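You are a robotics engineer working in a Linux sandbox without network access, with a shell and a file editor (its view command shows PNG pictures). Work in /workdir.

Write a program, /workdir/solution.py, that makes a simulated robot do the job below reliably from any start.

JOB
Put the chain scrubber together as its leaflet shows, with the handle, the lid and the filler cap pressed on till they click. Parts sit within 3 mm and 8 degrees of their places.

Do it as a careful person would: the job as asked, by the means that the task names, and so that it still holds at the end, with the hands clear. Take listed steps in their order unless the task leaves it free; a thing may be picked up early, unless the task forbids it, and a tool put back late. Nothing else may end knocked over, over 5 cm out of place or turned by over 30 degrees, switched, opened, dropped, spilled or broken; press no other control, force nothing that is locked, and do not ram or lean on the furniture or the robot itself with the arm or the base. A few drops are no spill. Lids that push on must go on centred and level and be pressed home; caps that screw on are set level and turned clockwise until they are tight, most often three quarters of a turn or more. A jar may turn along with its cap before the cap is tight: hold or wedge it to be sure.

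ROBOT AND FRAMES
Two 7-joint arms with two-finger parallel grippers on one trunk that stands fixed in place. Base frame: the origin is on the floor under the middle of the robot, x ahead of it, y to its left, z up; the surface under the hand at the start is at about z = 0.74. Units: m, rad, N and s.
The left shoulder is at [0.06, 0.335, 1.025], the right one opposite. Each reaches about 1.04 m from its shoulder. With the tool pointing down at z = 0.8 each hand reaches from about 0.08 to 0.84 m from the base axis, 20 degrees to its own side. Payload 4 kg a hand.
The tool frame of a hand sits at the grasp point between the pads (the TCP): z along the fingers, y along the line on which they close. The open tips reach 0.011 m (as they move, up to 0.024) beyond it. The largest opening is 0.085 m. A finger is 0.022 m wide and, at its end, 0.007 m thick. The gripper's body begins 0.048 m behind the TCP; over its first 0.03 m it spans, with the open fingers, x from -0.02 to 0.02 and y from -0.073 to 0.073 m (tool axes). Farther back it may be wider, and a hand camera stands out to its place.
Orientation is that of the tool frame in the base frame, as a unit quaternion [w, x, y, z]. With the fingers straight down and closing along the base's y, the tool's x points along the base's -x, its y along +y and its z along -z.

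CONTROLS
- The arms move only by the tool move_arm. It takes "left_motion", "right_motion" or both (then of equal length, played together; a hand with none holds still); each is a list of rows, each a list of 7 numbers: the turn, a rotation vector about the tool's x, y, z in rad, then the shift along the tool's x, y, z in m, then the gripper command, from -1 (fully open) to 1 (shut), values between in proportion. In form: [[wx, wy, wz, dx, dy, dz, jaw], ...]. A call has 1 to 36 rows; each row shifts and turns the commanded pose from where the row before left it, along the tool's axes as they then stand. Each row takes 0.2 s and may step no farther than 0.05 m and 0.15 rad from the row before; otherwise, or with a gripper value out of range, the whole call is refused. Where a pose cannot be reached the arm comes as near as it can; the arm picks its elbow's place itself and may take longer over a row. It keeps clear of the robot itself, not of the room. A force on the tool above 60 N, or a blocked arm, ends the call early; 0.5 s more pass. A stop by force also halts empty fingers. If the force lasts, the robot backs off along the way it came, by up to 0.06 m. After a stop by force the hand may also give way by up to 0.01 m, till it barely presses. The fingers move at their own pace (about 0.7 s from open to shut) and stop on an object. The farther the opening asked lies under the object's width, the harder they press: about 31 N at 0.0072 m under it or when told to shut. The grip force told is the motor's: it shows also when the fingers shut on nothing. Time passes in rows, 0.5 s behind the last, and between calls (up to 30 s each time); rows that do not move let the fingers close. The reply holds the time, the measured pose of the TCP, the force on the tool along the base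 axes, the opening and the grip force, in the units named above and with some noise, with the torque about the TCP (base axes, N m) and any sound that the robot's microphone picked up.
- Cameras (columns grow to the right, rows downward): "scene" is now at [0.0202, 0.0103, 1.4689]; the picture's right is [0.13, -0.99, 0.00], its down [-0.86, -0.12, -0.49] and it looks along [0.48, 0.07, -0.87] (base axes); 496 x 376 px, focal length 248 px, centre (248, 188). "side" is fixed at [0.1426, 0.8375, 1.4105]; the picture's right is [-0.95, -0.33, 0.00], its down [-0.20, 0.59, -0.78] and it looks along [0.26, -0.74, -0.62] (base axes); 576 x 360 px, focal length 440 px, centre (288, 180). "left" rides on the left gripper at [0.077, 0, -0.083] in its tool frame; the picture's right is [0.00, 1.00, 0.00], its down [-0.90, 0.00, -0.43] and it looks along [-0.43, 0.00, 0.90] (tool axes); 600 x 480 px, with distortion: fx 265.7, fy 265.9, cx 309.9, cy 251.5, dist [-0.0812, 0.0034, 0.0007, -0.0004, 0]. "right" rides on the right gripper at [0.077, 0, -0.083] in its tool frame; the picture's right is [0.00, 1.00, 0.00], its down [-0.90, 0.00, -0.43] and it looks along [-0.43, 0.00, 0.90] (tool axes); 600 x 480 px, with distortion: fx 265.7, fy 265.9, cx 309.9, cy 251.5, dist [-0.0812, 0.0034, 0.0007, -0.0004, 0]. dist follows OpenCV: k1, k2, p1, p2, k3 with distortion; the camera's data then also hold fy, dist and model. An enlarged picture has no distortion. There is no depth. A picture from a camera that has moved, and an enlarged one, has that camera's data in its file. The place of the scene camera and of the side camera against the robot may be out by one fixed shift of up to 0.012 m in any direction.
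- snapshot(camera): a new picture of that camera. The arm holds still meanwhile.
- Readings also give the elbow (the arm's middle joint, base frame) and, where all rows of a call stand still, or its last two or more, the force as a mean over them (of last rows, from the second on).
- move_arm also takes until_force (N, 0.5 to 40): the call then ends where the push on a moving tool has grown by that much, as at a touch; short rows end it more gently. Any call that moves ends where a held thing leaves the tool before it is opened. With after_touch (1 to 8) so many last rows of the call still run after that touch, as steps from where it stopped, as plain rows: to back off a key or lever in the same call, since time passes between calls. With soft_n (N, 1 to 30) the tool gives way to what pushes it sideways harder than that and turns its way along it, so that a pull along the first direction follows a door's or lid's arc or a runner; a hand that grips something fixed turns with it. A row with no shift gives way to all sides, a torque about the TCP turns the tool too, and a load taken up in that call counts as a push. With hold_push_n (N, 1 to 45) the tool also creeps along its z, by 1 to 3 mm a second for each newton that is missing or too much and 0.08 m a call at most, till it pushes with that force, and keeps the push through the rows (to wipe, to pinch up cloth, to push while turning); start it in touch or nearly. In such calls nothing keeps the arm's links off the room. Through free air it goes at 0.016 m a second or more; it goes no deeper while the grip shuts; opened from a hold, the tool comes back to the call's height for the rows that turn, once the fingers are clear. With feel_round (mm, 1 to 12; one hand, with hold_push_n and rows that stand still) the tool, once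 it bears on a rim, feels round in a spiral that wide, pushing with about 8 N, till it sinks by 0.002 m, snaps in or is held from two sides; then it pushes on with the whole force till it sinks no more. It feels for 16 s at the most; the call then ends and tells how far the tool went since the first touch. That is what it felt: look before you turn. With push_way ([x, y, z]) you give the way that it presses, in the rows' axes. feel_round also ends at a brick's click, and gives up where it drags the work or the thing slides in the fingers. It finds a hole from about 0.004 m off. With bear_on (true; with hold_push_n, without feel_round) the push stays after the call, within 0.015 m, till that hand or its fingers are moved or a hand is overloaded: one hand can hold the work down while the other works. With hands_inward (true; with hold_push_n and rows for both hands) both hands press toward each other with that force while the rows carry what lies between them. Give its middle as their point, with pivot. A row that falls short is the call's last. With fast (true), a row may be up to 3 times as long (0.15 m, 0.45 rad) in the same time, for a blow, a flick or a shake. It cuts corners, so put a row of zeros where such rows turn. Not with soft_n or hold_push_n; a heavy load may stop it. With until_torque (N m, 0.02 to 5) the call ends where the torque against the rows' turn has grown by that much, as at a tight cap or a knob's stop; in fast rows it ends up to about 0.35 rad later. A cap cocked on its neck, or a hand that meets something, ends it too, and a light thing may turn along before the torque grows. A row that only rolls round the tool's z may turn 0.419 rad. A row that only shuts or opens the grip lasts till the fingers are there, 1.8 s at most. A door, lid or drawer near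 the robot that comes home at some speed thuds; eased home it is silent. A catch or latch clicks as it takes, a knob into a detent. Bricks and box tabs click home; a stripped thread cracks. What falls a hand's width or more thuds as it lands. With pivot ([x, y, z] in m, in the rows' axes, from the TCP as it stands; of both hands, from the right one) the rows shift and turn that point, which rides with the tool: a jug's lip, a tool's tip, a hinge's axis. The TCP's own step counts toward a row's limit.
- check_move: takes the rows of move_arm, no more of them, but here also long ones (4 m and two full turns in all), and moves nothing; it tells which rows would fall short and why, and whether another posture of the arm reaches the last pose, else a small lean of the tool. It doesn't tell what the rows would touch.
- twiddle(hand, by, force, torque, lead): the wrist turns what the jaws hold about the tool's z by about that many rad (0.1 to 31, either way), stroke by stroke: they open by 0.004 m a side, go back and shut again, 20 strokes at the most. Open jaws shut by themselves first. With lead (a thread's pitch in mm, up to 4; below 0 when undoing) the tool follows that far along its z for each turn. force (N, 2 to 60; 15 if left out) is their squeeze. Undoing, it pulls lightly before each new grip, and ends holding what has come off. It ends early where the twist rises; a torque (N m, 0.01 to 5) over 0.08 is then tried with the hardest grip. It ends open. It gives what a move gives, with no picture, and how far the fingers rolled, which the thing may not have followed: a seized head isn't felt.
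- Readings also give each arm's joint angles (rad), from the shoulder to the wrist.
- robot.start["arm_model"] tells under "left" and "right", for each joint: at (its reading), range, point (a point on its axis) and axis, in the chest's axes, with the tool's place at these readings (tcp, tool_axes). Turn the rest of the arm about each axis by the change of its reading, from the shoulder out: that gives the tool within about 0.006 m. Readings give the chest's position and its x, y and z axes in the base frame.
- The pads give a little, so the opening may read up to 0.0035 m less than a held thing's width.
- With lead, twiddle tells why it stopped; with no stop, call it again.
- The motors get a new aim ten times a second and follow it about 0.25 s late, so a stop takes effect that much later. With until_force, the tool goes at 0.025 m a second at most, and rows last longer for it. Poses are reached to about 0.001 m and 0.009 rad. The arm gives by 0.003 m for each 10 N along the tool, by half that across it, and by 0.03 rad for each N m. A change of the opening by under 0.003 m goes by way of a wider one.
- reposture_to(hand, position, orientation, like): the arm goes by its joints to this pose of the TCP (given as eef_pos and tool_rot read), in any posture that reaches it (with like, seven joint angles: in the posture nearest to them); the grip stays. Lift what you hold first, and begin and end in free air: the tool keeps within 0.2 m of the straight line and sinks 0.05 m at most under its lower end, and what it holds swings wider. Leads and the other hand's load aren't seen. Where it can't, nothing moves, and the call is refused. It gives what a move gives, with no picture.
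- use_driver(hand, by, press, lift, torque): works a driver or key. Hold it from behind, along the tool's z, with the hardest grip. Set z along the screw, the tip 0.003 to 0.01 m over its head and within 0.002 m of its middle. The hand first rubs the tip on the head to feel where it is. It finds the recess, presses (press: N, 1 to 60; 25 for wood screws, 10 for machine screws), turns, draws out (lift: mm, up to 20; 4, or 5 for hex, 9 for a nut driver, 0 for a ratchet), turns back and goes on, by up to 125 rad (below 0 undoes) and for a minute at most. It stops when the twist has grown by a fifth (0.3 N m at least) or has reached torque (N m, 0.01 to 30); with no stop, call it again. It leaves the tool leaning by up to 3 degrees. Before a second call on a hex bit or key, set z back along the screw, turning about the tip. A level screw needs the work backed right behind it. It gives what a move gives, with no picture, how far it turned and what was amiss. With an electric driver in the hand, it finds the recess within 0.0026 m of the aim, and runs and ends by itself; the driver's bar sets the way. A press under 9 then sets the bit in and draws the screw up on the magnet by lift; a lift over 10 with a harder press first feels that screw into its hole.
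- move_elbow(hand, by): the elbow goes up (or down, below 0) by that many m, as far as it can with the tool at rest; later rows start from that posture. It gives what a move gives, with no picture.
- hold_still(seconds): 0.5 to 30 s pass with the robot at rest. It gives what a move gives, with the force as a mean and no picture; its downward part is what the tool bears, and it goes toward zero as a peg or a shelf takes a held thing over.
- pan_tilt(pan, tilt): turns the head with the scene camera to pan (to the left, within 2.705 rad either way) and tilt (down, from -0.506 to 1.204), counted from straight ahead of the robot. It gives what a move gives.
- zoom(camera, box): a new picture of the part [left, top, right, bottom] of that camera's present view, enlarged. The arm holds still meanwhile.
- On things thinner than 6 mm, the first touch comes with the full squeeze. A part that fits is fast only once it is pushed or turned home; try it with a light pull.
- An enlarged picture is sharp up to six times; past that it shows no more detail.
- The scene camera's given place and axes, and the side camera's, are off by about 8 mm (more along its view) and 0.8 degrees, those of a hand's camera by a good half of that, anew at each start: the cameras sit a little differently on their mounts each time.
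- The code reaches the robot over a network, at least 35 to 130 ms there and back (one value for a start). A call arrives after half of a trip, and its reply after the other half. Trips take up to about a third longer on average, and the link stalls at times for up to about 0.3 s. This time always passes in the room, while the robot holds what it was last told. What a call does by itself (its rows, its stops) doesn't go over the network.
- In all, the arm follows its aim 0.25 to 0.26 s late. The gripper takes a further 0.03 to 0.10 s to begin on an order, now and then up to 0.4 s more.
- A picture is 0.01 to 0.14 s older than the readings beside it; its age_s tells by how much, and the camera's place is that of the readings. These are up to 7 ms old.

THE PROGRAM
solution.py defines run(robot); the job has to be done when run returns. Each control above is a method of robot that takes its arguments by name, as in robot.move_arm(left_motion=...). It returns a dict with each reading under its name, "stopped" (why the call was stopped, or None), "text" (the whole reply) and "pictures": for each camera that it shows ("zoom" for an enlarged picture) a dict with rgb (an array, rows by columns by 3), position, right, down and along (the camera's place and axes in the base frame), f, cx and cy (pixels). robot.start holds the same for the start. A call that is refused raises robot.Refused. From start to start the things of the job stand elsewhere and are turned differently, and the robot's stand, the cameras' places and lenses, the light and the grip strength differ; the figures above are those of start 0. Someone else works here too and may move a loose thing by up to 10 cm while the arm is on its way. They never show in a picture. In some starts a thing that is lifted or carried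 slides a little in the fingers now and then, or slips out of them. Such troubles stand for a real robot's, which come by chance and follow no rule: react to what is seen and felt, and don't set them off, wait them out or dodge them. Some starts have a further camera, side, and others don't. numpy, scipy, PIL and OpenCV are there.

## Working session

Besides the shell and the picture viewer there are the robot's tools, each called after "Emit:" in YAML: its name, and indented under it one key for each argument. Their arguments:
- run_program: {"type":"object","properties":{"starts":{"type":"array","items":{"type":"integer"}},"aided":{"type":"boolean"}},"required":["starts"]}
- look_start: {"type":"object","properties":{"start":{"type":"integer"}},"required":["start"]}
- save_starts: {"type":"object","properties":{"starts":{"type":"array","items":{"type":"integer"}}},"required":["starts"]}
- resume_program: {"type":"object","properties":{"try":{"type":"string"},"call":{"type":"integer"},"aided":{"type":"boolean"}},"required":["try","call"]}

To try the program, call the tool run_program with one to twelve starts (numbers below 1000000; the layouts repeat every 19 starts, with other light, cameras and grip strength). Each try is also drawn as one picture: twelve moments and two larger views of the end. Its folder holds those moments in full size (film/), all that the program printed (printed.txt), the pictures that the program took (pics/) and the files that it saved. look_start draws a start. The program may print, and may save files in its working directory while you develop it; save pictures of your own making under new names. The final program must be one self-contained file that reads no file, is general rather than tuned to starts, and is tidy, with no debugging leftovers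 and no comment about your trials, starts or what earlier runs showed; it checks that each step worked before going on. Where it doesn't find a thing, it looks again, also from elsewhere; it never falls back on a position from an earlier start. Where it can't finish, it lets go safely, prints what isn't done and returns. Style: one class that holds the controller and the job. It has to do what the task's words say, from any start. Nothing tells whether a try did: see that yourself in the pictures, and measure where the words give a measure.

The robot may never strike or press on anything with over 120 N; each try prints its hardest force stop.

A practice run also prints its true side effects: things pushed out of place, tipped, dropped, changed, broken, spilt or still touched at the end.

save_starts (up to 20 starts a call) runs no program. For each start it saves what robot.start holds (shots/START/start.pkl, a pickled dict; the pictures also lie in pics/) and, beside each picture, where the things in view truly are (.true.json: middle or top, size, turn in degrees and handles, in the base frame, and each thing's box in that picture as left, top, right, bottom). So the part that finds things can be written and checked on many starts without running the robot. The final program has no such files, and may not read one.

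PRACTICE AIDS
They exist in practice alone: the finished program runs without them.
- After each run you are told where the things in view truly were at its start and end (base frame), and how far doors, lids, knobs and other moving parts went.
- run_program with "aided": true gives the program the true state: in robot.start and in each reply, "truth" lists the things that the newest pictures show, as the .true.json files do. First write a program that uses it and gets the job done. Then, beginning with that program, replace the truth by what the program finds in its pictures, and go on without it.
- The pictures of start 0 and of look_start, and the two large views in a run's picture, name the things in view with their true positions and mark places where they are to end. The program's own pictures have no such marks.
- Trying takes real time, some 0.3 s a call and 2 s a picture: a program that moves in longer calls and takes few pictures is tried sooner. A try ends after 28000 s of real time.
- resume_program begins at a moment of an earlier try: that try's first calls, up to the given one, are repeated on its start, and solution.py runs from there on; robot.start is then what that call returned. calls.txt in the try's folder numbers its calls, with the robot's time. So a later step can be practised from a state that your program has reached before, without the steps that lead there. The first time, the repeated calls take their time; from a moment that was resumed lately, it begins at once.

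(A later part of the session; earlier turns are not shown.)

View /workdir/v/a.png

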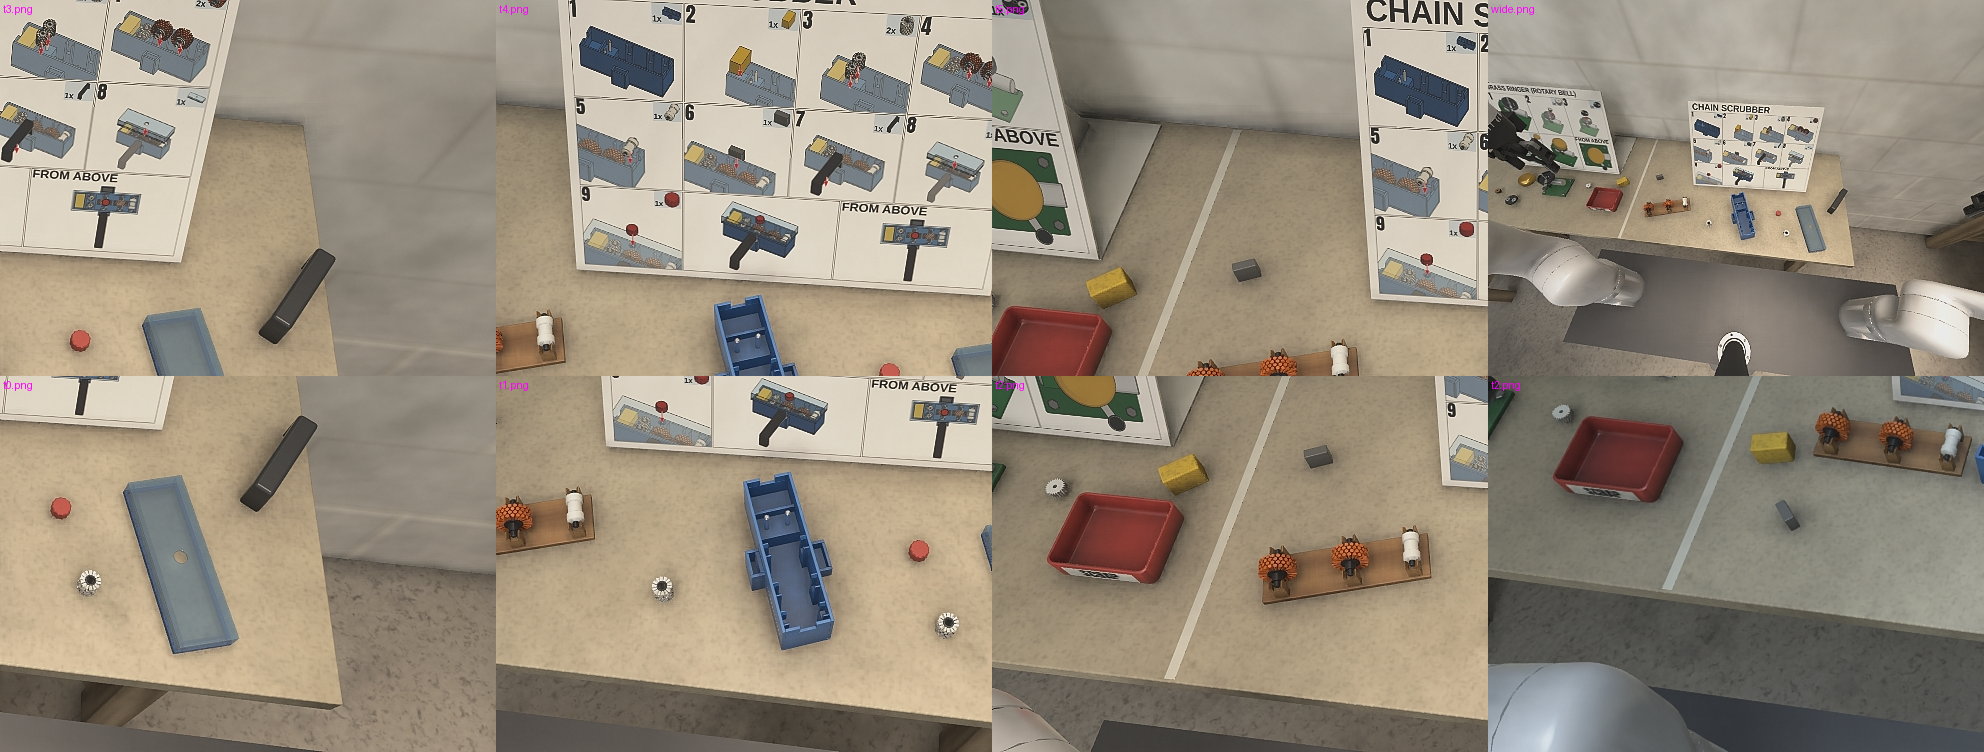

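```bash
cd /workdir && ls && cat src/a_geom.py
```

```text
ba.py
cal11.pkl
cal11r.pkl
dev.py
exlib.py
mont.py
pics
rect.py
runs
shots
solution.py
src
start0
t1.py
t2.py
t3.py
t4.py
t5.py
v
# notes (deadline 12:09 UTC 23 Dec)
Leaflet order: 1 body; 2 wiper pad (yellow, end compartment); 3 two side brushes on pins; 4 two brush wheels (slots); 5 guide roller (end slot);
6 magnet into side pocket; 7 handle into opposite socket (click); 8 lid (click; hole near the middle); 9 filler cap into lid hole (click)
mont.py out ncols scale files... makes a montage. shots/0..18 = saved starts with truth.
"""Assembles the chain scrubber in the order of its leaflet.

Parts are found by colour with the head camera and then measured by fitting their outlines to
enlarged pictures of the hand cameras, whose mounts are first calibrated on the scrubber's body.
Poses are 4x4 matrices in metres; the parts' dimensions are written in millimetres.
"""
import itertools
from types import SimpleNamespace

import cv2
import numpy as np
from scipy.optimize import least_squares
from scipy.spatial.transform import Rotation

MM = 1e-3
TABLE_Z = 0.74
FULL_GAP = 0.085
HANDS = ("left", "right")


# ---------------------------------------------------------------- poses

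def pose(position=(0, 0, 0), turn=(0, 0, 0)):
    T = np.eye(4)
    T[:3, :3] = Rotation.from_rotvec(turn).as_matrix()
    T[:3, 3] = position
    return T


def at(x=0.0, y=0.0, z=0.0, yaw=0.0):
    """A level pose from millimetres and a heading in radians."""
    return pose(np.array([x, y, z]) * MM, (0, 0, yaw))


def inv(T):
    return np.linalg.inv(T)


def apply(T, points):
    return np.asarray(points) @ T[:3, :3].T + T[:3, 3]


def shifted(T, by):
    return pose(by) @ T


def raised(T, by):
    return shifted(T, (0, 0, by))


def turn_of(T):
    return Rotation.from_matrix(T[:3, :3]).as_rotvec()


def heading(T):
    return np.arctan2(-T[0, 1], T[1, 1])


def wrap(angle):
    return (angle + np.pi) % (2 * np.pi) - np.pi


def norm(vector):
    return float(np.linalg.norm(vector))


FINGERS_DOWN = np.diag([-1.0, 1.0, -1.0, 1.0])
HAND_CAMERA = pose((0.077, 0, -0.083), (0, -0.4455, 0)) @ pose(turn=(0, 0, np.pi / 2))


def tool_down(position, yaw):
    return pose(position, (0, 0, yaw)) @ FINGERS_DOWN


# ---------------------------------------------------------------- shapes: lists of convex pieces

def box(xs, ys, zs, rounding=0.5):
    """The corners of a box with rounded edges."""
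    low, high = np.array([xs, ys, zs], float).T
    ways = np.array([w for w in itertools.product((0, 1, 2), repeat=3) if max(w) == 2], float)
    ways /= np.linalg.norm(ways, axis=1, keepdims=True)
    corner = (high - low) / 2 - rounding + rounding * ways
    signs = np.array(list(itertools.product((-1, 1), repeat=3)))
    return ((low + high) / 2 + (signs[:, None] * corner).reshape(-1, 3)) * MM


def lathe(axis, *profile):
    """The corners of a turned piece about the y or z axis, from (position, radius) pairs."""
    a = np.linspace(0, 2 * np.pi, 32, endpoint=False)
    rings = np.vstack([np.c_[r * np.cos(a), r * np.sin(a), np.full(len(a), h)] for h, r in profile])
    return (rings if axis == "z" else rings[:, [0, 2, 1]]) * MM


# Weights on red, green and blue that are high on a piece and lower around it.
BLUE, YELLOW, RED = (-1, 0, 1), (0.5, 0.5, -1), (1, -1, 0)
DARK, WHITE, ANY = (-0.45, -0.35, -0.2), (0, 0.3, 0.7), (0, 0, 0)


def kind(pieces, tone, levels, tint, rests=(np.eye(4),), period=np.pi, marks=None):
    """How a thing looks.

    pieces are (corners, colour key) pairs, and marks those of them that are traced in pictures. Its blob
    is sought where tone exceeds one of the levels; tint bounds its blueness and redness against the table.
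    rests are the ways it can lie on the table, and period the turn after which it looks the same.
    """
    marks = marks or pieces
    return SimpleNamespace(solid=[p for p, _ in pieces], shape=[p for p, _ in marks],
                           keys=np.array([k for _, k in marks], float), tone=np.array(tone, np.float32),
                           levels=levels, tint=np.array(tint), rests=rests, period=period)


KINDS = {
    "body": kind([(box((-75, 75), (-23, 23), (0, 41.5)), BLUE), (box((-75, 75), (7.3, 23), (0, 52)), BLUE),
                  (box((-75, 75), (-23, -7.3), (0, 52)), BLUE), (box((-15.6, 15.6), (20, 41.1), (0, 15)), BLUE),
                  (box((-13.4, 13.4), (-36, -20), (0, 34)), BLUE)],
                 BLUE, (0.55, 0.8), ((0.8, 3), (-1.2, -0.2)), period=2 * np.pi),
    "lid": kind([(box((-78.5, 78.5), (-26.5, 26.5), (0, 23)), BLUE)],
                BLUE, (0.25, 0.4), ((0.35, 0.9), (-0.5, -0.05))),
    "tray": kind([(box((-50, 50), (-40, 40), (0, 28), 5), RED)], RED, (0.3,), ((-1.5, -0.1), (0.35, 2))),
    "stand": kind([(box((-77, 77), (-24, 24), (0, 4)), RED)], RED, (0.1, 0.15), ((-0.9, 0), (0.1, 0.5))),
    "pad": kind([(box((-10.5, 10.5), (-18.5, 18.5), (0, 28), 2), YELLOW)],
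                (-0.5, 1.5, -1), (0.25, 0.45), ((-2, -0.35), (-0.1, 0.28))),
    "wheel": kind([(lathe("y", (-7, 16.8), (7, 16.8)), RED), (lathe("y", (-14.7, 5), (14.7, 5)), DARK),
                   (lathe("y", (-19.5, 2.8), (19.5, 2.8)), DARK)],
                  RED, (0.33, 0.42, 0.5), ((-1.8, -0.45), (0.35, 1.1)), rests=(at(z=25),)),
    "roller": kind([(lathe("y", (-14.7, 6), (-13, 8), (-5.8, 8), (-4.8, 6.5)), WHITE),
                    (lathe("y", (14.7, 6), (13, 8), (5.8, 8), (4.8, 6.5)), WHITE),
                    (lathe("y", (-6, 6.5), (6, 6.5)), WHITE), (lathe("y", (-19.5, 2.8), (19.5, 2.8)), DARK)],
                   (-0.5, 0, 1.5), (0.1, 0.3, 0.5), ((0.05, 0.55), (-0.25, 0.08)), rests=(at(z=25),)),
    "handle": kind([(box((-9, 9), (-47.7, 47.7), (24, 41), 4), DARK), (box((-9, 9), (-47.7, -34.3), (0, 30), 3), DARK),
                    (box((-10, 10), (44, 49), (0, 24.5), 1), DARK)],
                   DARK, (0.3, 0.45, 0.6, 0.75), ((0.05, 0.6), (-0.25, 0.08)), period=2 * np.pi),
    "magnet": kind([(box((-12, 12), (-5, 5), (0, 22), 1), (-1.6, -0.4, 1.2))],
                   (-1.3, -0.3, 0.9), (0.25, 0.35, 0.5, 0.65), ((0.12, 0.6), (-0.25, 0.05))),
    "cap": kind([(lathe("z", (7, 8.6), (16.2, 8.6), (17, 7.8)), RED), (lathe("z", (0, 4.6), (1.5, 5.7), (7, 5.7)), RED)],
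                RED, (0.2, 0.4), ((-1.0, 0.1), (0.25, 1.6)), period=0),
    "brush": kind([(lathe("z", (0, 9), (20, 9)), ANY)], DARK, (0.15, 0.4, 0.65), ((-0.1, 0.7), (-0.3, 0.1)), period=0,
                  marks=[(lathe("z", (19.7, 4.8), (20, 4.8)), DARK)]),
}
LEAFLET = np.array([(x, y, z) for x, z in ((0, 0), (186, 265), (193, 265), (193, 0)) for y in (-210, 210)]) * MM
```

```bash
cd /workdir && cat src/b_vision.py src/c_detect.py dev.py t5.py exlib.py solution.py
```

```text
# ---------------------------------------------------------------- fitting outlines to pictures

def make_view(picture, mount):
    """A picture with its camera; mount corrects the camera's given pose."""
    given = np.eye(4)
    axes = np.array([picture["right"], picture["down"], picture["along"]], float).T
    given[:3, :3] = Rotation.from_matrix(axes).as_matrix()
    given[:3, 3] = picture["position"]
    rgb = cv2.GaussianBlur(np.asarray(picture["rgb"], np.float32), (0, 0), 1.0)
    return SimpleNamespace(rgb=rgb, given=given, T=given @ mount, f=float(picture["f"]),
                           centre=np.array([picture["cx"], picture["cy"]]) - 0.5)


def project(view, points):
    local = (np.asarray(points) - view.T[:3, 3]) @ view.T[:3, :3]
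    return view.f * local[..., :2] / np.maximum(local[..., 2:], 0.01) + view.centre


def unproject(view, pixels, z):
    """Where the rays through the pixels meet the level plane at height z."""
    flat = (np.asarray(pixels, float) - view.centre) / view.f
    rays = np.concatenate([flat, np.ones_like(flat[..., :1])], -1) @ view.T[:3, :3].T
    return view.T[:3, 3] + rays * (z - view.T[2, 3]) / np.minimum(rays[..., 2:], -1e-3)


def sample(image, pixels):
    pixels = pixels.astype(np.float32)
    return cv2.remap(image, pixels[..., 0], pixels[..., 1], cv2.INTER_LINEAR, borderMode=cv2.BORDER_REPLICATE)


def hull_of(view, points):
    """The outline of a convex piece: its corners' indices and pixels, and its sides' outward normals."""
    pixels = project(view, points)
    order = cv2.convexHull(pixels.astype(np.float32), returnPoints=False)[:, 0]
    corners = pixels[order]
    sides = np.roll(corners, -1, 0) - corners
    lengths = np.linalg.norm(sides, axis=1) + 1e-9
    normals = np.c_[sides[:, 1], -sides[:, 0]] / lengths[:, None]
    return SimpleNamespace(order=order, corners=corners, lengths=lengths, normals=normals)


def outside_by(hull, pixels):
    solid = hull.lengths > 0.05
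    offsets = (hull.corners * hull.normals).sum(1)
    return (pixels @ hull.normals[solid].T - offsets[solid]).max(1, initial=-1e9)


def outline(view, shape, T, hidden_by=()):
    """Points on the visible outline of a shape in its own frame, their normals in the picture and their pieces."""
    hulls = [hull_of(view, apply(T, piece)) for piece in shape]
    covers = [hull_of(view, piece) for piece in hidden_by]
    size = np.array(view.rgb.shape[1::-1])
    spacing = max(hull.lengths.sum() for hull in hulls) / 250 + 0.5
    points, normals, owners = [], [], []
    for index, (piece, hull) in enumerate(zip(shape, hulls)):
        ends = np.cumsum(hull.lengths)
        run = np.arange(spacing / 2, ends[-1], spacing)
        side = np.searchsorted(ends, run)
        share = (1 - (ends[side] - run) / hull.lengths[side])[:, None]
        found = piece[hull.order[side]] * (1 - share) + piece[np.roll(hull.order, -1)[side]] * share
        pixels = project(view, apply(T, found))
        keep = ((pixels > 4) & (pixels < size - 5)).all(1)
        for other in hulls:
            if other is not hull:
                keep &= outside_by(other, pixels) > -0.2
        for cover in covers:
            keep &= outside_by(cover, pixels) > 0.008 * view.f
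        # An upright face seen edge-on mirrors the table, so its lower edge does not show.
        normal = hull.normals[side]
        plane = np.c_[normal, -((pixels - view.centre) * normal).sum(1) / view.f]
        edge_on = abs(plane @ view.T[2, :3]) < 0.15 * np.linalg.norm(plane, axis=1)
        keep &= ~(edge_on & ((found - piece.mean(0)) @ T[2, :3] < -8 * MM))
        points.append(found[keep])
        normals.append(normal[keep])
        owners += [index] * keep.sum()
    return np.vstack(points), np.vstack(normals), np.array(owners, int)


def find_edges(view, pixels, normals, span, keys):
    """For each pixel, the offset along its normal of the clearest nearby edge, and the edge's strength.

    An edge is where the pixel's colour key falls off; with the key ANY, every change of colour counts.
    """
    reach = int(np.ceil(span)) + 2
    steps = np.arange(-reach, reach + 1)
    along = np.c_[-normals[:, 1], normals[:, 0]]
    line = pixels[:, None] + steps[:, None] * normals[:, None]
    colour = sum(sample(view.rgb, line + k * along[:, None]) for k in (-1.5, 0, 1.5)) / 3
    total = colour.sum(2, keepdims=True) + 30
    slope = np.gradient(colour, axis=1) * 3 / np.median(total)
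    unkeyed = np.linalg.norm(slope, axis=2) / 2 + 6 * np.linalg.norm(np.gradient(colour / total, axis=1), axis=2)
    change = np.where(keys.any(1)[:, None], np.maximum(-(slope * keys[:, None]).sum(2), 0), unkeyed)
    strength = change[:, 1:-1] * (change[:, 1:-1] >= change[:, :-2]) * (change[:, 1:-1] > change[:, 2:])
    rows, best = np.arange(len(pixels)), (strength * np.exp(-0.7 * (steps[1:-1] / span) ** 2)).argmax(1)
    before, top, after = (change[rows, best + k] for k in range(3))
    fine = np.clip((after - before) / (2 * np.maximum(2 * top - before - after, 1e-6)), -0.5, 0.5)
    return steps[best + 1] + fine, strength[rows, best]


def nudged(T, step):
    return T @ pose(step[:3], step[3:])


def fit(view, thing, guess, freedom, search, hidden_by=()):
    """Fits a thing's outline to a picture.

    freedom says how far the pose may plausibly be from the guess (three shifts and three turns, in the
    thing's frame) and search how far from the guess edges are sought, in metres. The result's quality is
    the share of the outline that lies on an edge.
    """
    freedom = np.asarray(freedom, float)
    free = np.flatnonzero(freedom)
    scale = view.f / norm(apply(guess, thing.shape[0].mean(0)) - view.T[:3, 3])
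    tight = max(0.3 * MM * scale, 0.8)
    step, span = np.zeros(6), max(search * scale, 3 * tight)
    for _ in range(int(np.log(span / tight) / np.log(1.4)) + 2):
        T = nudged(guess, step)
        points, normals, owners = outline(view, thing.shape, T, hidden_by)
        if len(points) < 12:
            return SimpleNamespace(T=guess, quality=0.0, step=np.zeros(6), doubt=freedom)
        pixels = project(view, apply(T, points))
        offsets, strength = find_edges(view, pixels, normals, span, thing.keys[owners])
        edges = pixels + offsets[:, None] * normals
        trust = np.clip(strength / 0.06, 0, 1)
        slopes = np.array([((project(view, apply(nudged(guess, step + 1e-5 * np.eye(6)[k]), points)) - pixels)
                            * normals).sum(1) / 1e-5 for k in free]).T
        change, stiffness = np.zeros(len(free)), np.diag(freedom[free] ** -2.0)
        for width in (span, span / 2, span / 3, span / 4):
            weight = trust / (1 + ((offsets - slopes @ change) / width) ** 2) ** 2 / (2 * tight) ** 2
            information = (slopes.T * weight) @ slopes + stiffness
            change = np.linalg.solve(information, slopes.T @ (weight * offsets) - stiffness @ step[free])
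        step[free] += change
        span = max(span / 1.4, 2.5 * tight)
    good = (abs(offsets - slopes @ change) < 1.5 * tight) & (strength > 0.03)
    doubt = np.zeros(6)
    doubt[free] = np.sqrt(np.diag(np.linalg.inv(information)))
    return SimpleNamespace(T=nudged(guess, step), quality=good.mean(), step=step, doubt=doubt,
                           points=points[good], normals=normals[good], edges=edges[good])


# ---------------------------------------------------------------- finding things in pictures

def mosaic(views):
    """One large picture from enlarged pictures that were taken from the same place."""
    f = min(view.f for view in views)
    low = np.min([-view.centre * f / view.f for view in views], axis=0)
    high = np.max([(view.rgb.shape[1::-1] - view.centre) * f / view.f for view in views], axis=0)
    size = tuple(int(n) for n in high - low)
    total = np.zeros((size[1], size[0], 4), np.float32)
    for view in views:
        ramps = [np.minimum(np.arange(n), np.arange(n)[::-1]).astype(np.float32) for n in view.rgb.shape[:2]]
        weight = np.outer(*ramps)[..., None]
        warp = np.c_[np.eye(2) * f / view.f, -low - view.centre * f / view.f]
        total += cv2.warpAffine(np.dstack([view.rgb * weight, weight]), warp, size)
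    return SimpleNamespace(rgb=total[..., :3] / (total[..., 3:] + 1e-6), T=views[0].T, f=f, centre=-low)


def log_colour(rgb):
    return np.log(rgb + np.float32(8))


def table_colour(view, points):
    """The table's colour, from points of which most lie on it."""
    pixels = project(view, points)
    pixels = pixels[((pixels > 0) & (pixels < view.rgb.shape[1::-1])).all(1)]
    colours = log_colour(sample(view.rgb, pixels[None])[0])
    warmth = colours[:, 0] - colours[:, 2]
    low, high = np.percentile(warmth, (45, 80))
    return np.median(colours[(warmth >= low) & (warmth <= high)], axis=0)


def silhouette(view, pieces, size, origin=(0, 0), shrink=1):
    mask = np.zeros(size, np.uint8)
    for piece in pieces:
        corners = cv2.convexHull(((project(view, piece) - origin) / shrink * 16).astype(np.int32))
        cv2.fillConvexPoly(mask, corners, 1, shift=4)
    return mask > 0


def resting(thing, rest):
    """The thing in one of its ways of lying, with its frame level on the table."""
    return SimpleNamespace(**{**vars(thing), "shape": [apply(rest, piece) for piece in thing.shape]})


def blobs(view, thing, colours, usable):
    """Patches of a thing's colour and of about its size, each with the place on the table that it suggests."""
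    middle = np.vstack(thing.shape).mean(0)
    extent = np.sort(np.ptp(np.vstack(thing.shape), axis=0))
    likeness = colours @ thing.tone
    for level in thing.levels:
        mask = ((likeness > level) & usable).astype(np.uint8)
        grain = np.ones((2 * int(view.f / 800) + 3,) * 2, np.uint8)
        mask = cv2.morphologyEx(cv2.morphologyEx(mask, cv2.MORPH_CLOSE, grain), cv2.MORPH_OPEN, grain)
        count, labels, stats, centres = cv2.connectedComponentsWithStats(mask)
        places = unproject(view, np.nan_to_num(centres), TABLE_Z + middle[2])
        areas = stats[:, 4] * ((places - view.T[:3, 3]) @ view.T[:3, 2] / view.f) ** 2
        for label in range(1, count):
            if max(0.4 * extent[0], 0.15 * extent[1]) * extent[2] < areas[label] < 2.2 * extent[1] * extent[2]:
                corner, size = stats[label, :2], stats[label, 2:4]
                origin, shrink = np.maximum(corner - size.max() // 2, 0), size.max() // 70 + 1
                end = corner + size + size.max() // 2
                window = np.s_[origin[1]:end[1]:shrink, origin[0]:end[0]:shrink]
                yield SimpleNamespace(mask=labels[window] == label, usable=usable[window], colours=colours[window],
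                                      origin=origin, shrink=shrink, place=places[label])


def match_blob(view, thing, blob, hidden_by):
    """The pose in which a thing best explains a blob, and how well it does."""
    def drawn(T):
        pieces = [apply(T, piece) for piece in thing.shape]
        return silhouette(view, pieces, blob.mask.shape, blob.origin, blob.shrink) & blob.usable

    def overlap(T):
        mask = drawn(T)
        return (mask & blob.mask).sum() / max((mask | blob.mask).sum(), 1)

    guesses = []
    for yaw in np.arange(0, max(thing.period, 0.1) - 0.01, np.pi / 18):
        T = pose((*blob.place[:2], TABLE_Z), (0, 0, yaw))
        covered = np.argwhere(drawn(T))
        if len(covered):
            centre = covered.mean(0)[::-1] * blob.shrink + blob.origin
            T = shifted(T, blob.place - unproject(view, centre, blob.place[2]))
        guesses.append(T)
    overlaps = np.array([overlap(T) for T in guesses])
    peaks = (overlaps >= np.roll(overlaps, 1)) & (overlaps >= np.roll(overlaps, -1))
    best = SimpleNamespace(score=0.0)
    search = 2 * MM + 0.04 * np.ptp(np.vstack(thing.shape), axis=0).max()
    for index in [k for k in np.argsort(-overlaps) if peaks[k] and overlaps[k] > max(0.4, 0.8 * overlaps.max())][:4]:
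        found = fit(view, thing, guesses[index], (0.01, 0.01, 0, 0, 0, 0.3 if thing.period else 0), search, hidden_by)
        found.score = overlap(found.T) * (0.3 + 0.7 * found.quality)
        best = max(best, found, key=lambda item: item.score)
    return best


def has_bristles(view, colours, T):
    """Whether a ring of white bristles surrounds the dark hub of an upright side brush."""
    ring = sample(colours, project(view, apply(T, lathe("z", (19.5, 7))))[None])[0]
    hub = sample(colours, project(view, apply(T, lathe("z", (20, 2.5))))[None])[0]
    quarters = np.median(ring.reshape(4, -1, 3), axis=1)
    return (quarters[:, 2].min() > np.median(hub[:, 2]) + 0.5 and np.ptp(quarters[:, 2]) < 0.5
            and (quarters[:, 2] - quarters[:, 0]).min() > 0.08)


def find(view, name, table, hidden_by=()):
    """All sightings of a kind of thing on the table, the best first."""
    colours = log_colour(view.rgb) - table
    usable = ~silhouette(view, hidden_by, view.rgb.shape[:2]) & (view.rgb.max(2) > 0)
    sightings = []
    for rest in KINDS[name].rests:
        thing = resting(KINDS[name], rest)
        for blob in blobs(view, thing, colours, usable):
            if not blob.mask.any():
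                continue
            red, green, blue = np.median(blob.colours[blob.mask], axis=0)
            tint = np.array([blue - red, red - green])
            if (tint < thing.tint[:, 0]).any() or (tint > thing.tint[:, 1]).any():
                continue
            found = match_blob(view, thing, blob, hidden_by)
            if found.score > 0.35 and (name != "brush" or has_bristles(view, colours, found.T)):
                sightings.append(SimpleNamespace(name=name, T=found.T @ rest, score=found.score, tint=tint))
    distinct = []
    for seen in sorted(sightings, key=lambda item: -item.score):
        if all(norm(seen.T[:2, 3] - other.T[:2, 3]) > 15 * MM for other in distinct):
            distinct.append(seen)
    return distinct


def find_leaflets(view, table):
    """The poses of the leaning boards: white feet that bite into the table's colour."""
    colours = log_colour(view.rgb) - table
    foreign = np.clip((colours[..., 2] - colours[..., 0]) / 0.1 - 0.8, 0, 1)
    foot, ends = np.linspace(-203, 203, 30), (-1, 1)
    groups = [([(4, y, 6) for y in foot], 1.0), ([(-6, y, 0) for y in foot], -1.0),
              ([(0.7 * z, 205 * end, z) for z in (6, 15, 25, 35) for end in ends], 0.6),
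              ([(x, (216 + x) * end, 0) for x in (4, 8, 14, 20) for end in ends], -0.6)]
    points = np.vstack([group for group, _ in groups]) * MM
    weights = np.concatenate([np.full(len(group), weight / len(group)) for group, weight in groups])
    places = np.array(list(itertools.product(np.arange(0.3, 0.75, 0.003), np.arange(-0.45, 1.0, 0.004), [TABLE_Z])))
    yaws = np.radians(np.arange(-9, 9.1, 1.5))
    scores = np.array([np.concatenate([sample(foreign, project(view, part[:, None] + apply(at(yaw=yaw), points))) @ weights
                                       for part in np.array_split(places, 8)]) for yaw in yaws])
    boards = []
    while scores.max() > 1.05:
        turn, place = np.unravel_index(scores.argmax(), scores.shape)
        boards.append(pose(places[place], (0, 0, yaws[turn])))
        print("board", scores.max())
        scores[:, abs(places[:, 1] - places[place, 1]) < 0.42] = 0
    return boards
import glob, pickle, json, sys
from PIL import Image
for _f in sorted(glob.glob('/workdir/src/[a-c]*.py')): exec(compile(open(_f).read(),_f,'exec'))
np.set_printoptions(suppress=True,linewidth=200)
def loadlog(run):
    L={}
    for l in pickle.load(open(run+'/log.pkl','rb')):
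        l['cam']['rgb']=np.array(Image.open(f"{run}/{l['name']}.png").convert('RGB')); L[l['name']]=l
    return L
def draw(view,shape,T,hidden=(),im=None,col=(0,255,0)):
    if im is None: im=np.clip(view.rgb,0,255).astype(np.uint8).copy()
    P,N,_=outline(view,shape,T,hidden)
    for u in project(view,apply(T,P)): cv2.circle(im,(int(round(u[0]*8)),int(round(u[1]*8))),5,col,-1,cv2.LINE_AA,3)
    return im
def tile(ims,n,out,sc=1):
    ims=[cv2.resize(i,None,fx=sc,fy=sc,interpolation=cv2.INTER_AREA) for i in ims]
    h=max(i.shape[0] for i in ims);w=max(i.shape[1] for i in ims); W=np.zeros((h*((len(ims)+n-1)//n),w*n,3),np.uint8)
    for k,i in enumerate(ims): W[k//n*h:k//n*h+i.shape[0],k%n*w:k%n*w+i.shape[1]]=i
    Image.fromarray(W).save(out)

NAMES={'scrubber body':'body','scrubber lid':'lid','scrap tray':'tray','brush stand':'stand','wiper pad':'pad','brush wheel':'wheel','guide roller':'roller','scrubber handle':'handle','swarf magnet':'magnet','filler cap':'cap','side brush':'brush','leaflet':'leaflet'}
def report(name,S,truth):
    ts=[t for t in truth if NAMES.get(t['name'])==name]; o=[]
    for s in S:
        if not ts: o.append(f'?{s.score:.2f}'); continue
        t=min(ts,key=lambda t:norm(s.T[:2,3]-t['centre'][:2])); d=(s.T[:2,3]-t['centre'][:2])*1e3; per=np.degrees(KINDS[name].period)
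        dy=(np.degrees(heading(s.T))-t['yaw']+per/2)%per-per/2 if per else 0
        o.append(f"{'FALSE' if norm(d)>30 else ''}[{s.score:.2f} {d[0]:.0f},{d[1]:.0f},{dy:.0f}d]")
    return name+' '+' '.join(o)+(' MISSING' if len(S)<len(ts) else '')
from dev import *
import time
ims=[]
for run in sorted(glob.glob('runs/008_*')):
    L=loadlog(run); t=time.time(); truth=L['wide']['truth']
    v=mosaic([make_view(L[f't{i}']['cam'],np.eye(4)) for i in range(6)]); w=make_view(L['wide']['cam'],np.eye(4))
    pts=np.array(list(itertools.product(np.arange(0.3,0.5,0.01),np.arange(-0.25,0.45,0.01),[TABLE_Z])))
    tab=table_colour(v,pts); B=find_leaflets(w,table_colour(w,pts))
    print(run,[(apply(b,[0.0965,0,0])[:2].round(3),round(np.degrees(heading(b)))-90) for b in B],[(t['centre'][:2],t['yaw']) for t in truth if t['name']=='leaflet'],round(time.time()-t,1))
    hid=[apply(b,LEAFLET) for b in B]; im=None
    for b in B: im=draw(w,[LEAFLET],b,im=im)
    ims.append(im[40:260])
    print('   ','; '.join(report(n,find(v,n,tab,hid),truth) for n in KINDS),round(time.time()-t,1))
tile(ims,3,'v/a.png')
import numpy as np, pickle, time
from PIL import Image
from scipy.spatial.transform import Rotation as Rot
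def down(yaw):
    return Rot.from_euler('z',yaw).as_matrix()@np.diag([-1.,1,-1])
class Ex:
    def __init__(s,robot):
        s.r=robot; s.last=dict(robot.start); s.jaw={'left':-1,'right':-1}; s.log=[]
        s.truth=robot.start.get('truth'); s.cam={h:robot.start['pictures'].get(h) for h in ('left','right')}
    def T(s,name,k=0): return [t for t in s.truth if t['name']==name][k]
    def pose(s,h):
        q=s.last[h+'_tool_rot']; return np.array(s.last[h+'_eef_pos']),Rot.from_quat([q[1],q[2],q[3],q[0]]).as_matrix()
    def upd(s,r):
        s.last.update({k:v for k,v in r.items()}); return r
    def go(s,h,p,R=None,jaw=None,step=0.04,extra=0,**kw):
        p0,R0=s.pose(h); R=R0 if R is None else R; p=np.array(p,float)
        if jaw is not None: s.jaw[h]=jaw
        w=Rot.from_matrix(R0.T@R).as_rotvec()
        n=int(max(1,np.ceil(np.linalg.norm(p-p0)/step),np.ceil(np.linalg.norm(w)/0.14)))
        rows=[];Rc=R0
        for i in range(n):
            rows.append([*map(float,w/n),*map(float,Rc.T@(p-p0)/n),s.jaw[h]]); Rc=Rc@Rot.from_rotvec(w/n).as_matrix()
        rows+=[[0]*6+[s.jaw[h]]]*extra
        t=time.time()
        for i in range(0,len(rows),36):
            r=s.upd(s.r.move_arm(**{h+'_motion':rows[i:i+36]},**kw))
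            if r['stopped']: break
        p1,R1=s.pose(h)
        print('go',h,p.round(4),'err mm',((p1-p)*1e3).round(1),'rot',Rot.from_matrix(R1@R.T).as_rotvec().round(4),r['stopped'],'F',r[h+'_ft_force'],'gap',r[h+'_finger_gap'],r[h+'_gripper_force'],'q',r[h+'_joint angles'],'t',r['time_s'],round(time.time()-t,1))
        return r
    def campose(s,h):
        p,R=s.pose(h); a=np.arctan2(0.4309,0.9024)
        C=np.array([[0,1,0],[-np.cos(a),0,-np.sin(a)],[-np.sin(a),0,np.cos(a)]]).T
        return p+R@[0.077,0,-0.083],R@C
    def zoom(s,h,X,half,name):
        c,C=s.campose(h); d=C.T@(np.array(X)-c); k=s.cam[h] or dict(cx=300,cy=240,f=266,dist=[-0.08,0])
        x,y=d[0]/d[2],d[1]/d[2]; r2=x*x+y*y; g=1+k['dist'][0]*r2+k['dist'][1]*r2*r2
        u=k['cx']+k['f']*x*g; v=k['cy']+k['f']*y*g; w=half*k['f']/d[2]
        box=[int(max(0,u-w)),int(max(0,v-0.8*w)),int(min(600,u+w)),int(min(480,v+0.8*w))]
        r=s.r.zoom(camera=h,box=box)
        z=r['pictures']['zoom']; Image.fromarray(z['rgb']).save(name+'.png')
        s.log.append(dict(name=name,hand=h,box=box,cam={a:b for a,b in z.items() if a!='rgb'},pose=s.pose(h),gap=s.last[h+'_finger_gap'],truth=r.get('truth')))
        pickle.dump(s.log,open('log.pkl','wb'))
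        return r
    def snap(s,h,name):
        r=s.r.snapshot(camera=h); z=r['pictures'][h]; Image.fromarray(z['rgb']).save(name+'.png')
        s.log.append(dict(name=name,hand=h,cam={a:b for a,b in z.items() if a!='rgb'},pose=s.pose(h) if h in s.jaw else None,truth=r.get('truth')))
        pickle.dump(s.log,open('log.pkl','wb'))
        return r
    def view(s,h,X,yaw,dist,tilt,half,name,off=0.25,full=True):
        R=down(yaw)@Rot.from_euler('y',tilt).as_matrix()
        a=np.arctan2(0.4309,0.9024)-off
        look=R@[-np.sin(a),0,np.cos(a)]
        p=np.array(X)-dist*look-R@[0.077,0,-0.083]
        s.go(h,p,R,extra=2); s.upd(s.r.hold_still(seconds=0.5))
        if full: s.snap(h,name+'_full')
        return s.zoom(h,X,half,name)
import numpy as np, pickle, time
from PIL import Image
from scipy.spatial.transform import Rotation as Rot
def down(yaw):
    return Rot.from_euler('z',yaw).as_matrix()@np.diag([-1.,1,-1])
class Ex:
    def __init__(s,robot):
        s.r=robot; s.last=dict(robot.start); s.jaw={'left':-1,'right':-1}; s.log=[]
        s.truth=robot.start.get('truth'); s.cam={h:robot.start['pictures'].get(h) for h in ('left','right')}
    def T(s,name,k=0): return [t for t in s.truth if t['name']==name][k]
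    def pose(s,h):
        q=s.last[h+'_tool_rot']; return np.array(s.last[h+'_eef_pos']),Rot.from_quat([q[1],q[2],q[3],q[0]]).as_matrix()
    def upd(s,r):
        s.last.update({k:v for k,v in r.items()}); return r
    def go(s,h,p,R=None,jaw=None,step=0.04,extra=0,**kw):
        p0,R0=s.pose(h); R=R0 if R is None else R; p=np.array(p,float)
        if jaw is not None: s.jaw[h]=jaw
        w=Rot.from_matrix(R0.T@R).as_rotvec()
        n=int(max(1,np.ceil(np.linalg.norm(p-p0)/step),np.ceil(np.linalg.norm(w)/0.14)))
        rows=[];Rc=R0
        for i in range(n):
            rows.append([*map(float,w/n),*map(float,Rc.T@(p-p0)/n),s.jaw[h]]); Rc=Rc@Rot.from_rotvec(w/n).as_matrix()
        rows+=[[0]*6+[s.jaw[h]]]*extra
        t=time.time()
        for i in range(0,len(rows),36):
            r=s.upd(s.r.move_arm(**{h+'_motion':rows[i:i+36]},**kw))
            if r['stopped']: break
        p1,R1=s.pose(h)
        if 0: print('go',h,p.round(4),'err mm',((p1-p)*1e3).round(1),'rot',Rot.from_matrix(R1@R.T).as_rotvec().round(4),r['stopped'],'F',r[h+'_ft_force'],'gap',r[h+'_finger_gap'],r[h+'_gripper_force'],'q',r[h+'_joint angles'],'t',r['time_s'],round(time.time()-t,1))
        return r
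    def campose(s,h):
        p,R=s.pose(h); a=np.arctan2(0.4309,0.9024)
        C=np.array([[0,1,0],[-np.cos(a),0,-np.sin(a)],[-np.sin(a),0,np.cos(a)]]).T
        return p+R@[0.077,0,-0.083],R@C
    def zoom(s,h,X,half,name):
        c,C=s.campose(h); d=C.T@(np.array(X)-c); k=s.cam[h] or dict(cx=300,cy=240,f=266,dist=[-0.08,0])
        x,y=d[0]/d[2],d[1]/d[2]; r2=x*x+y*y; g=1+k['dist'][0]*r2+k['dist'][1]*r2*r2
        u=k['cx']+k['f']*x*g; v=k['cy']+k['f']*y*g; w=half*k['f']/d[2]
        box=[int(max(0,u-w)),int(max(0,v-0.8*w)),int(min(600,u+w)),int(min(480,v+0.8*w))]
        r=s.r.zoom(camera=h,box=box)
        z=r['pictures']['zoom']; Image.fromarray(z['rgb']).save(name+'.png')
        s.log.append(dict(name=name,hand=h,box=box,cam={a:b for a,b in z.items() if a!='rgb'},pose=s.pose(h),gap=s.last[h+'_finger_gap'],truth=r.get('truth')))
        pickle.dump(s.log,open('log.pkl','wb'))
        return r
    def snap(s,h,name):
        r=s.r.snapshot(camera=h); z=r['pictures'][h]; Image.fromarray(z['rgb']).save(name+'.png')
        s.log.append(dict(name=name,hand=h,cam={a:b for a,b in z.items() if a!='rgb'},pose=s.pose(h) if h in s.jaw else None,truth=r.get('truth')))
        pickle.dump(s.log,open('log.pkl','wb'))
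        return r
    def view(s,h,X,yaw,dist,tilt,half,name,off=0.25,full=True):
        R=down(yaw)@Rot.from_euler('y',tilt).as_matrix()
        a=np.arctan2(0.4309,0.9024)-off
        look=R@[-np.sin(a),0,np.cos(a)]
        p=np.array(X)-dist*look-R@[0.077,0,-0.083]
        s.go(h,p,R,extra=2); s.upd(s.r.hold_still(seconds=0.5))
        if full: s.snap(h,name+'_full')
        return s.zoom(h,X,half,name)
def run(robot):
    e=Ex(robot); D=np.radians
    for h,sg in (('left',1),('right',-1)):
        p,R=e.pose(h); e.go(h,[min(p[0],0.42),p[1],max(p[2],1.03)]); e.go(h,[0.28,sg*0.52,1.03],down(sg*1.2*0))
    r=robot.pan_tilt(pan=0.12,tilt=1.05); r=e.snap('scene','wide'); p=r['pictures']['scene']
    def proj(X):
        d=np.array(X)-p['position']; return np.array([p['cx']+p['f']*(d@p['right'])/(d@p['along']),p['cy']+p['f']*(d@p['down'])/(d@p['along'])])
    for i,(x,y) in enumerate([(x,y) for x in (0.31,0.54) for y in (-0.27,0.06,0.39)]):
        u,v=proj([x,y,0.75]); w=0.3*p['f']
        r=robot.zoom(camera='scene',box=[int(u-w),int(v-0.758*w),int(u+w),int(v+0.758*w)]); z=r['pictures']['zoom']; Image.fromarray(z['rgb']).save(f't{i}.png')
        e.log.append(dict(name=f't{i}',hand='scene',cam={a:b for a,b in z.items() if a!='rgb'},truth=r.get('truth')))
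    pickle.dump(e.log,open('log.pkl','wb'))
```

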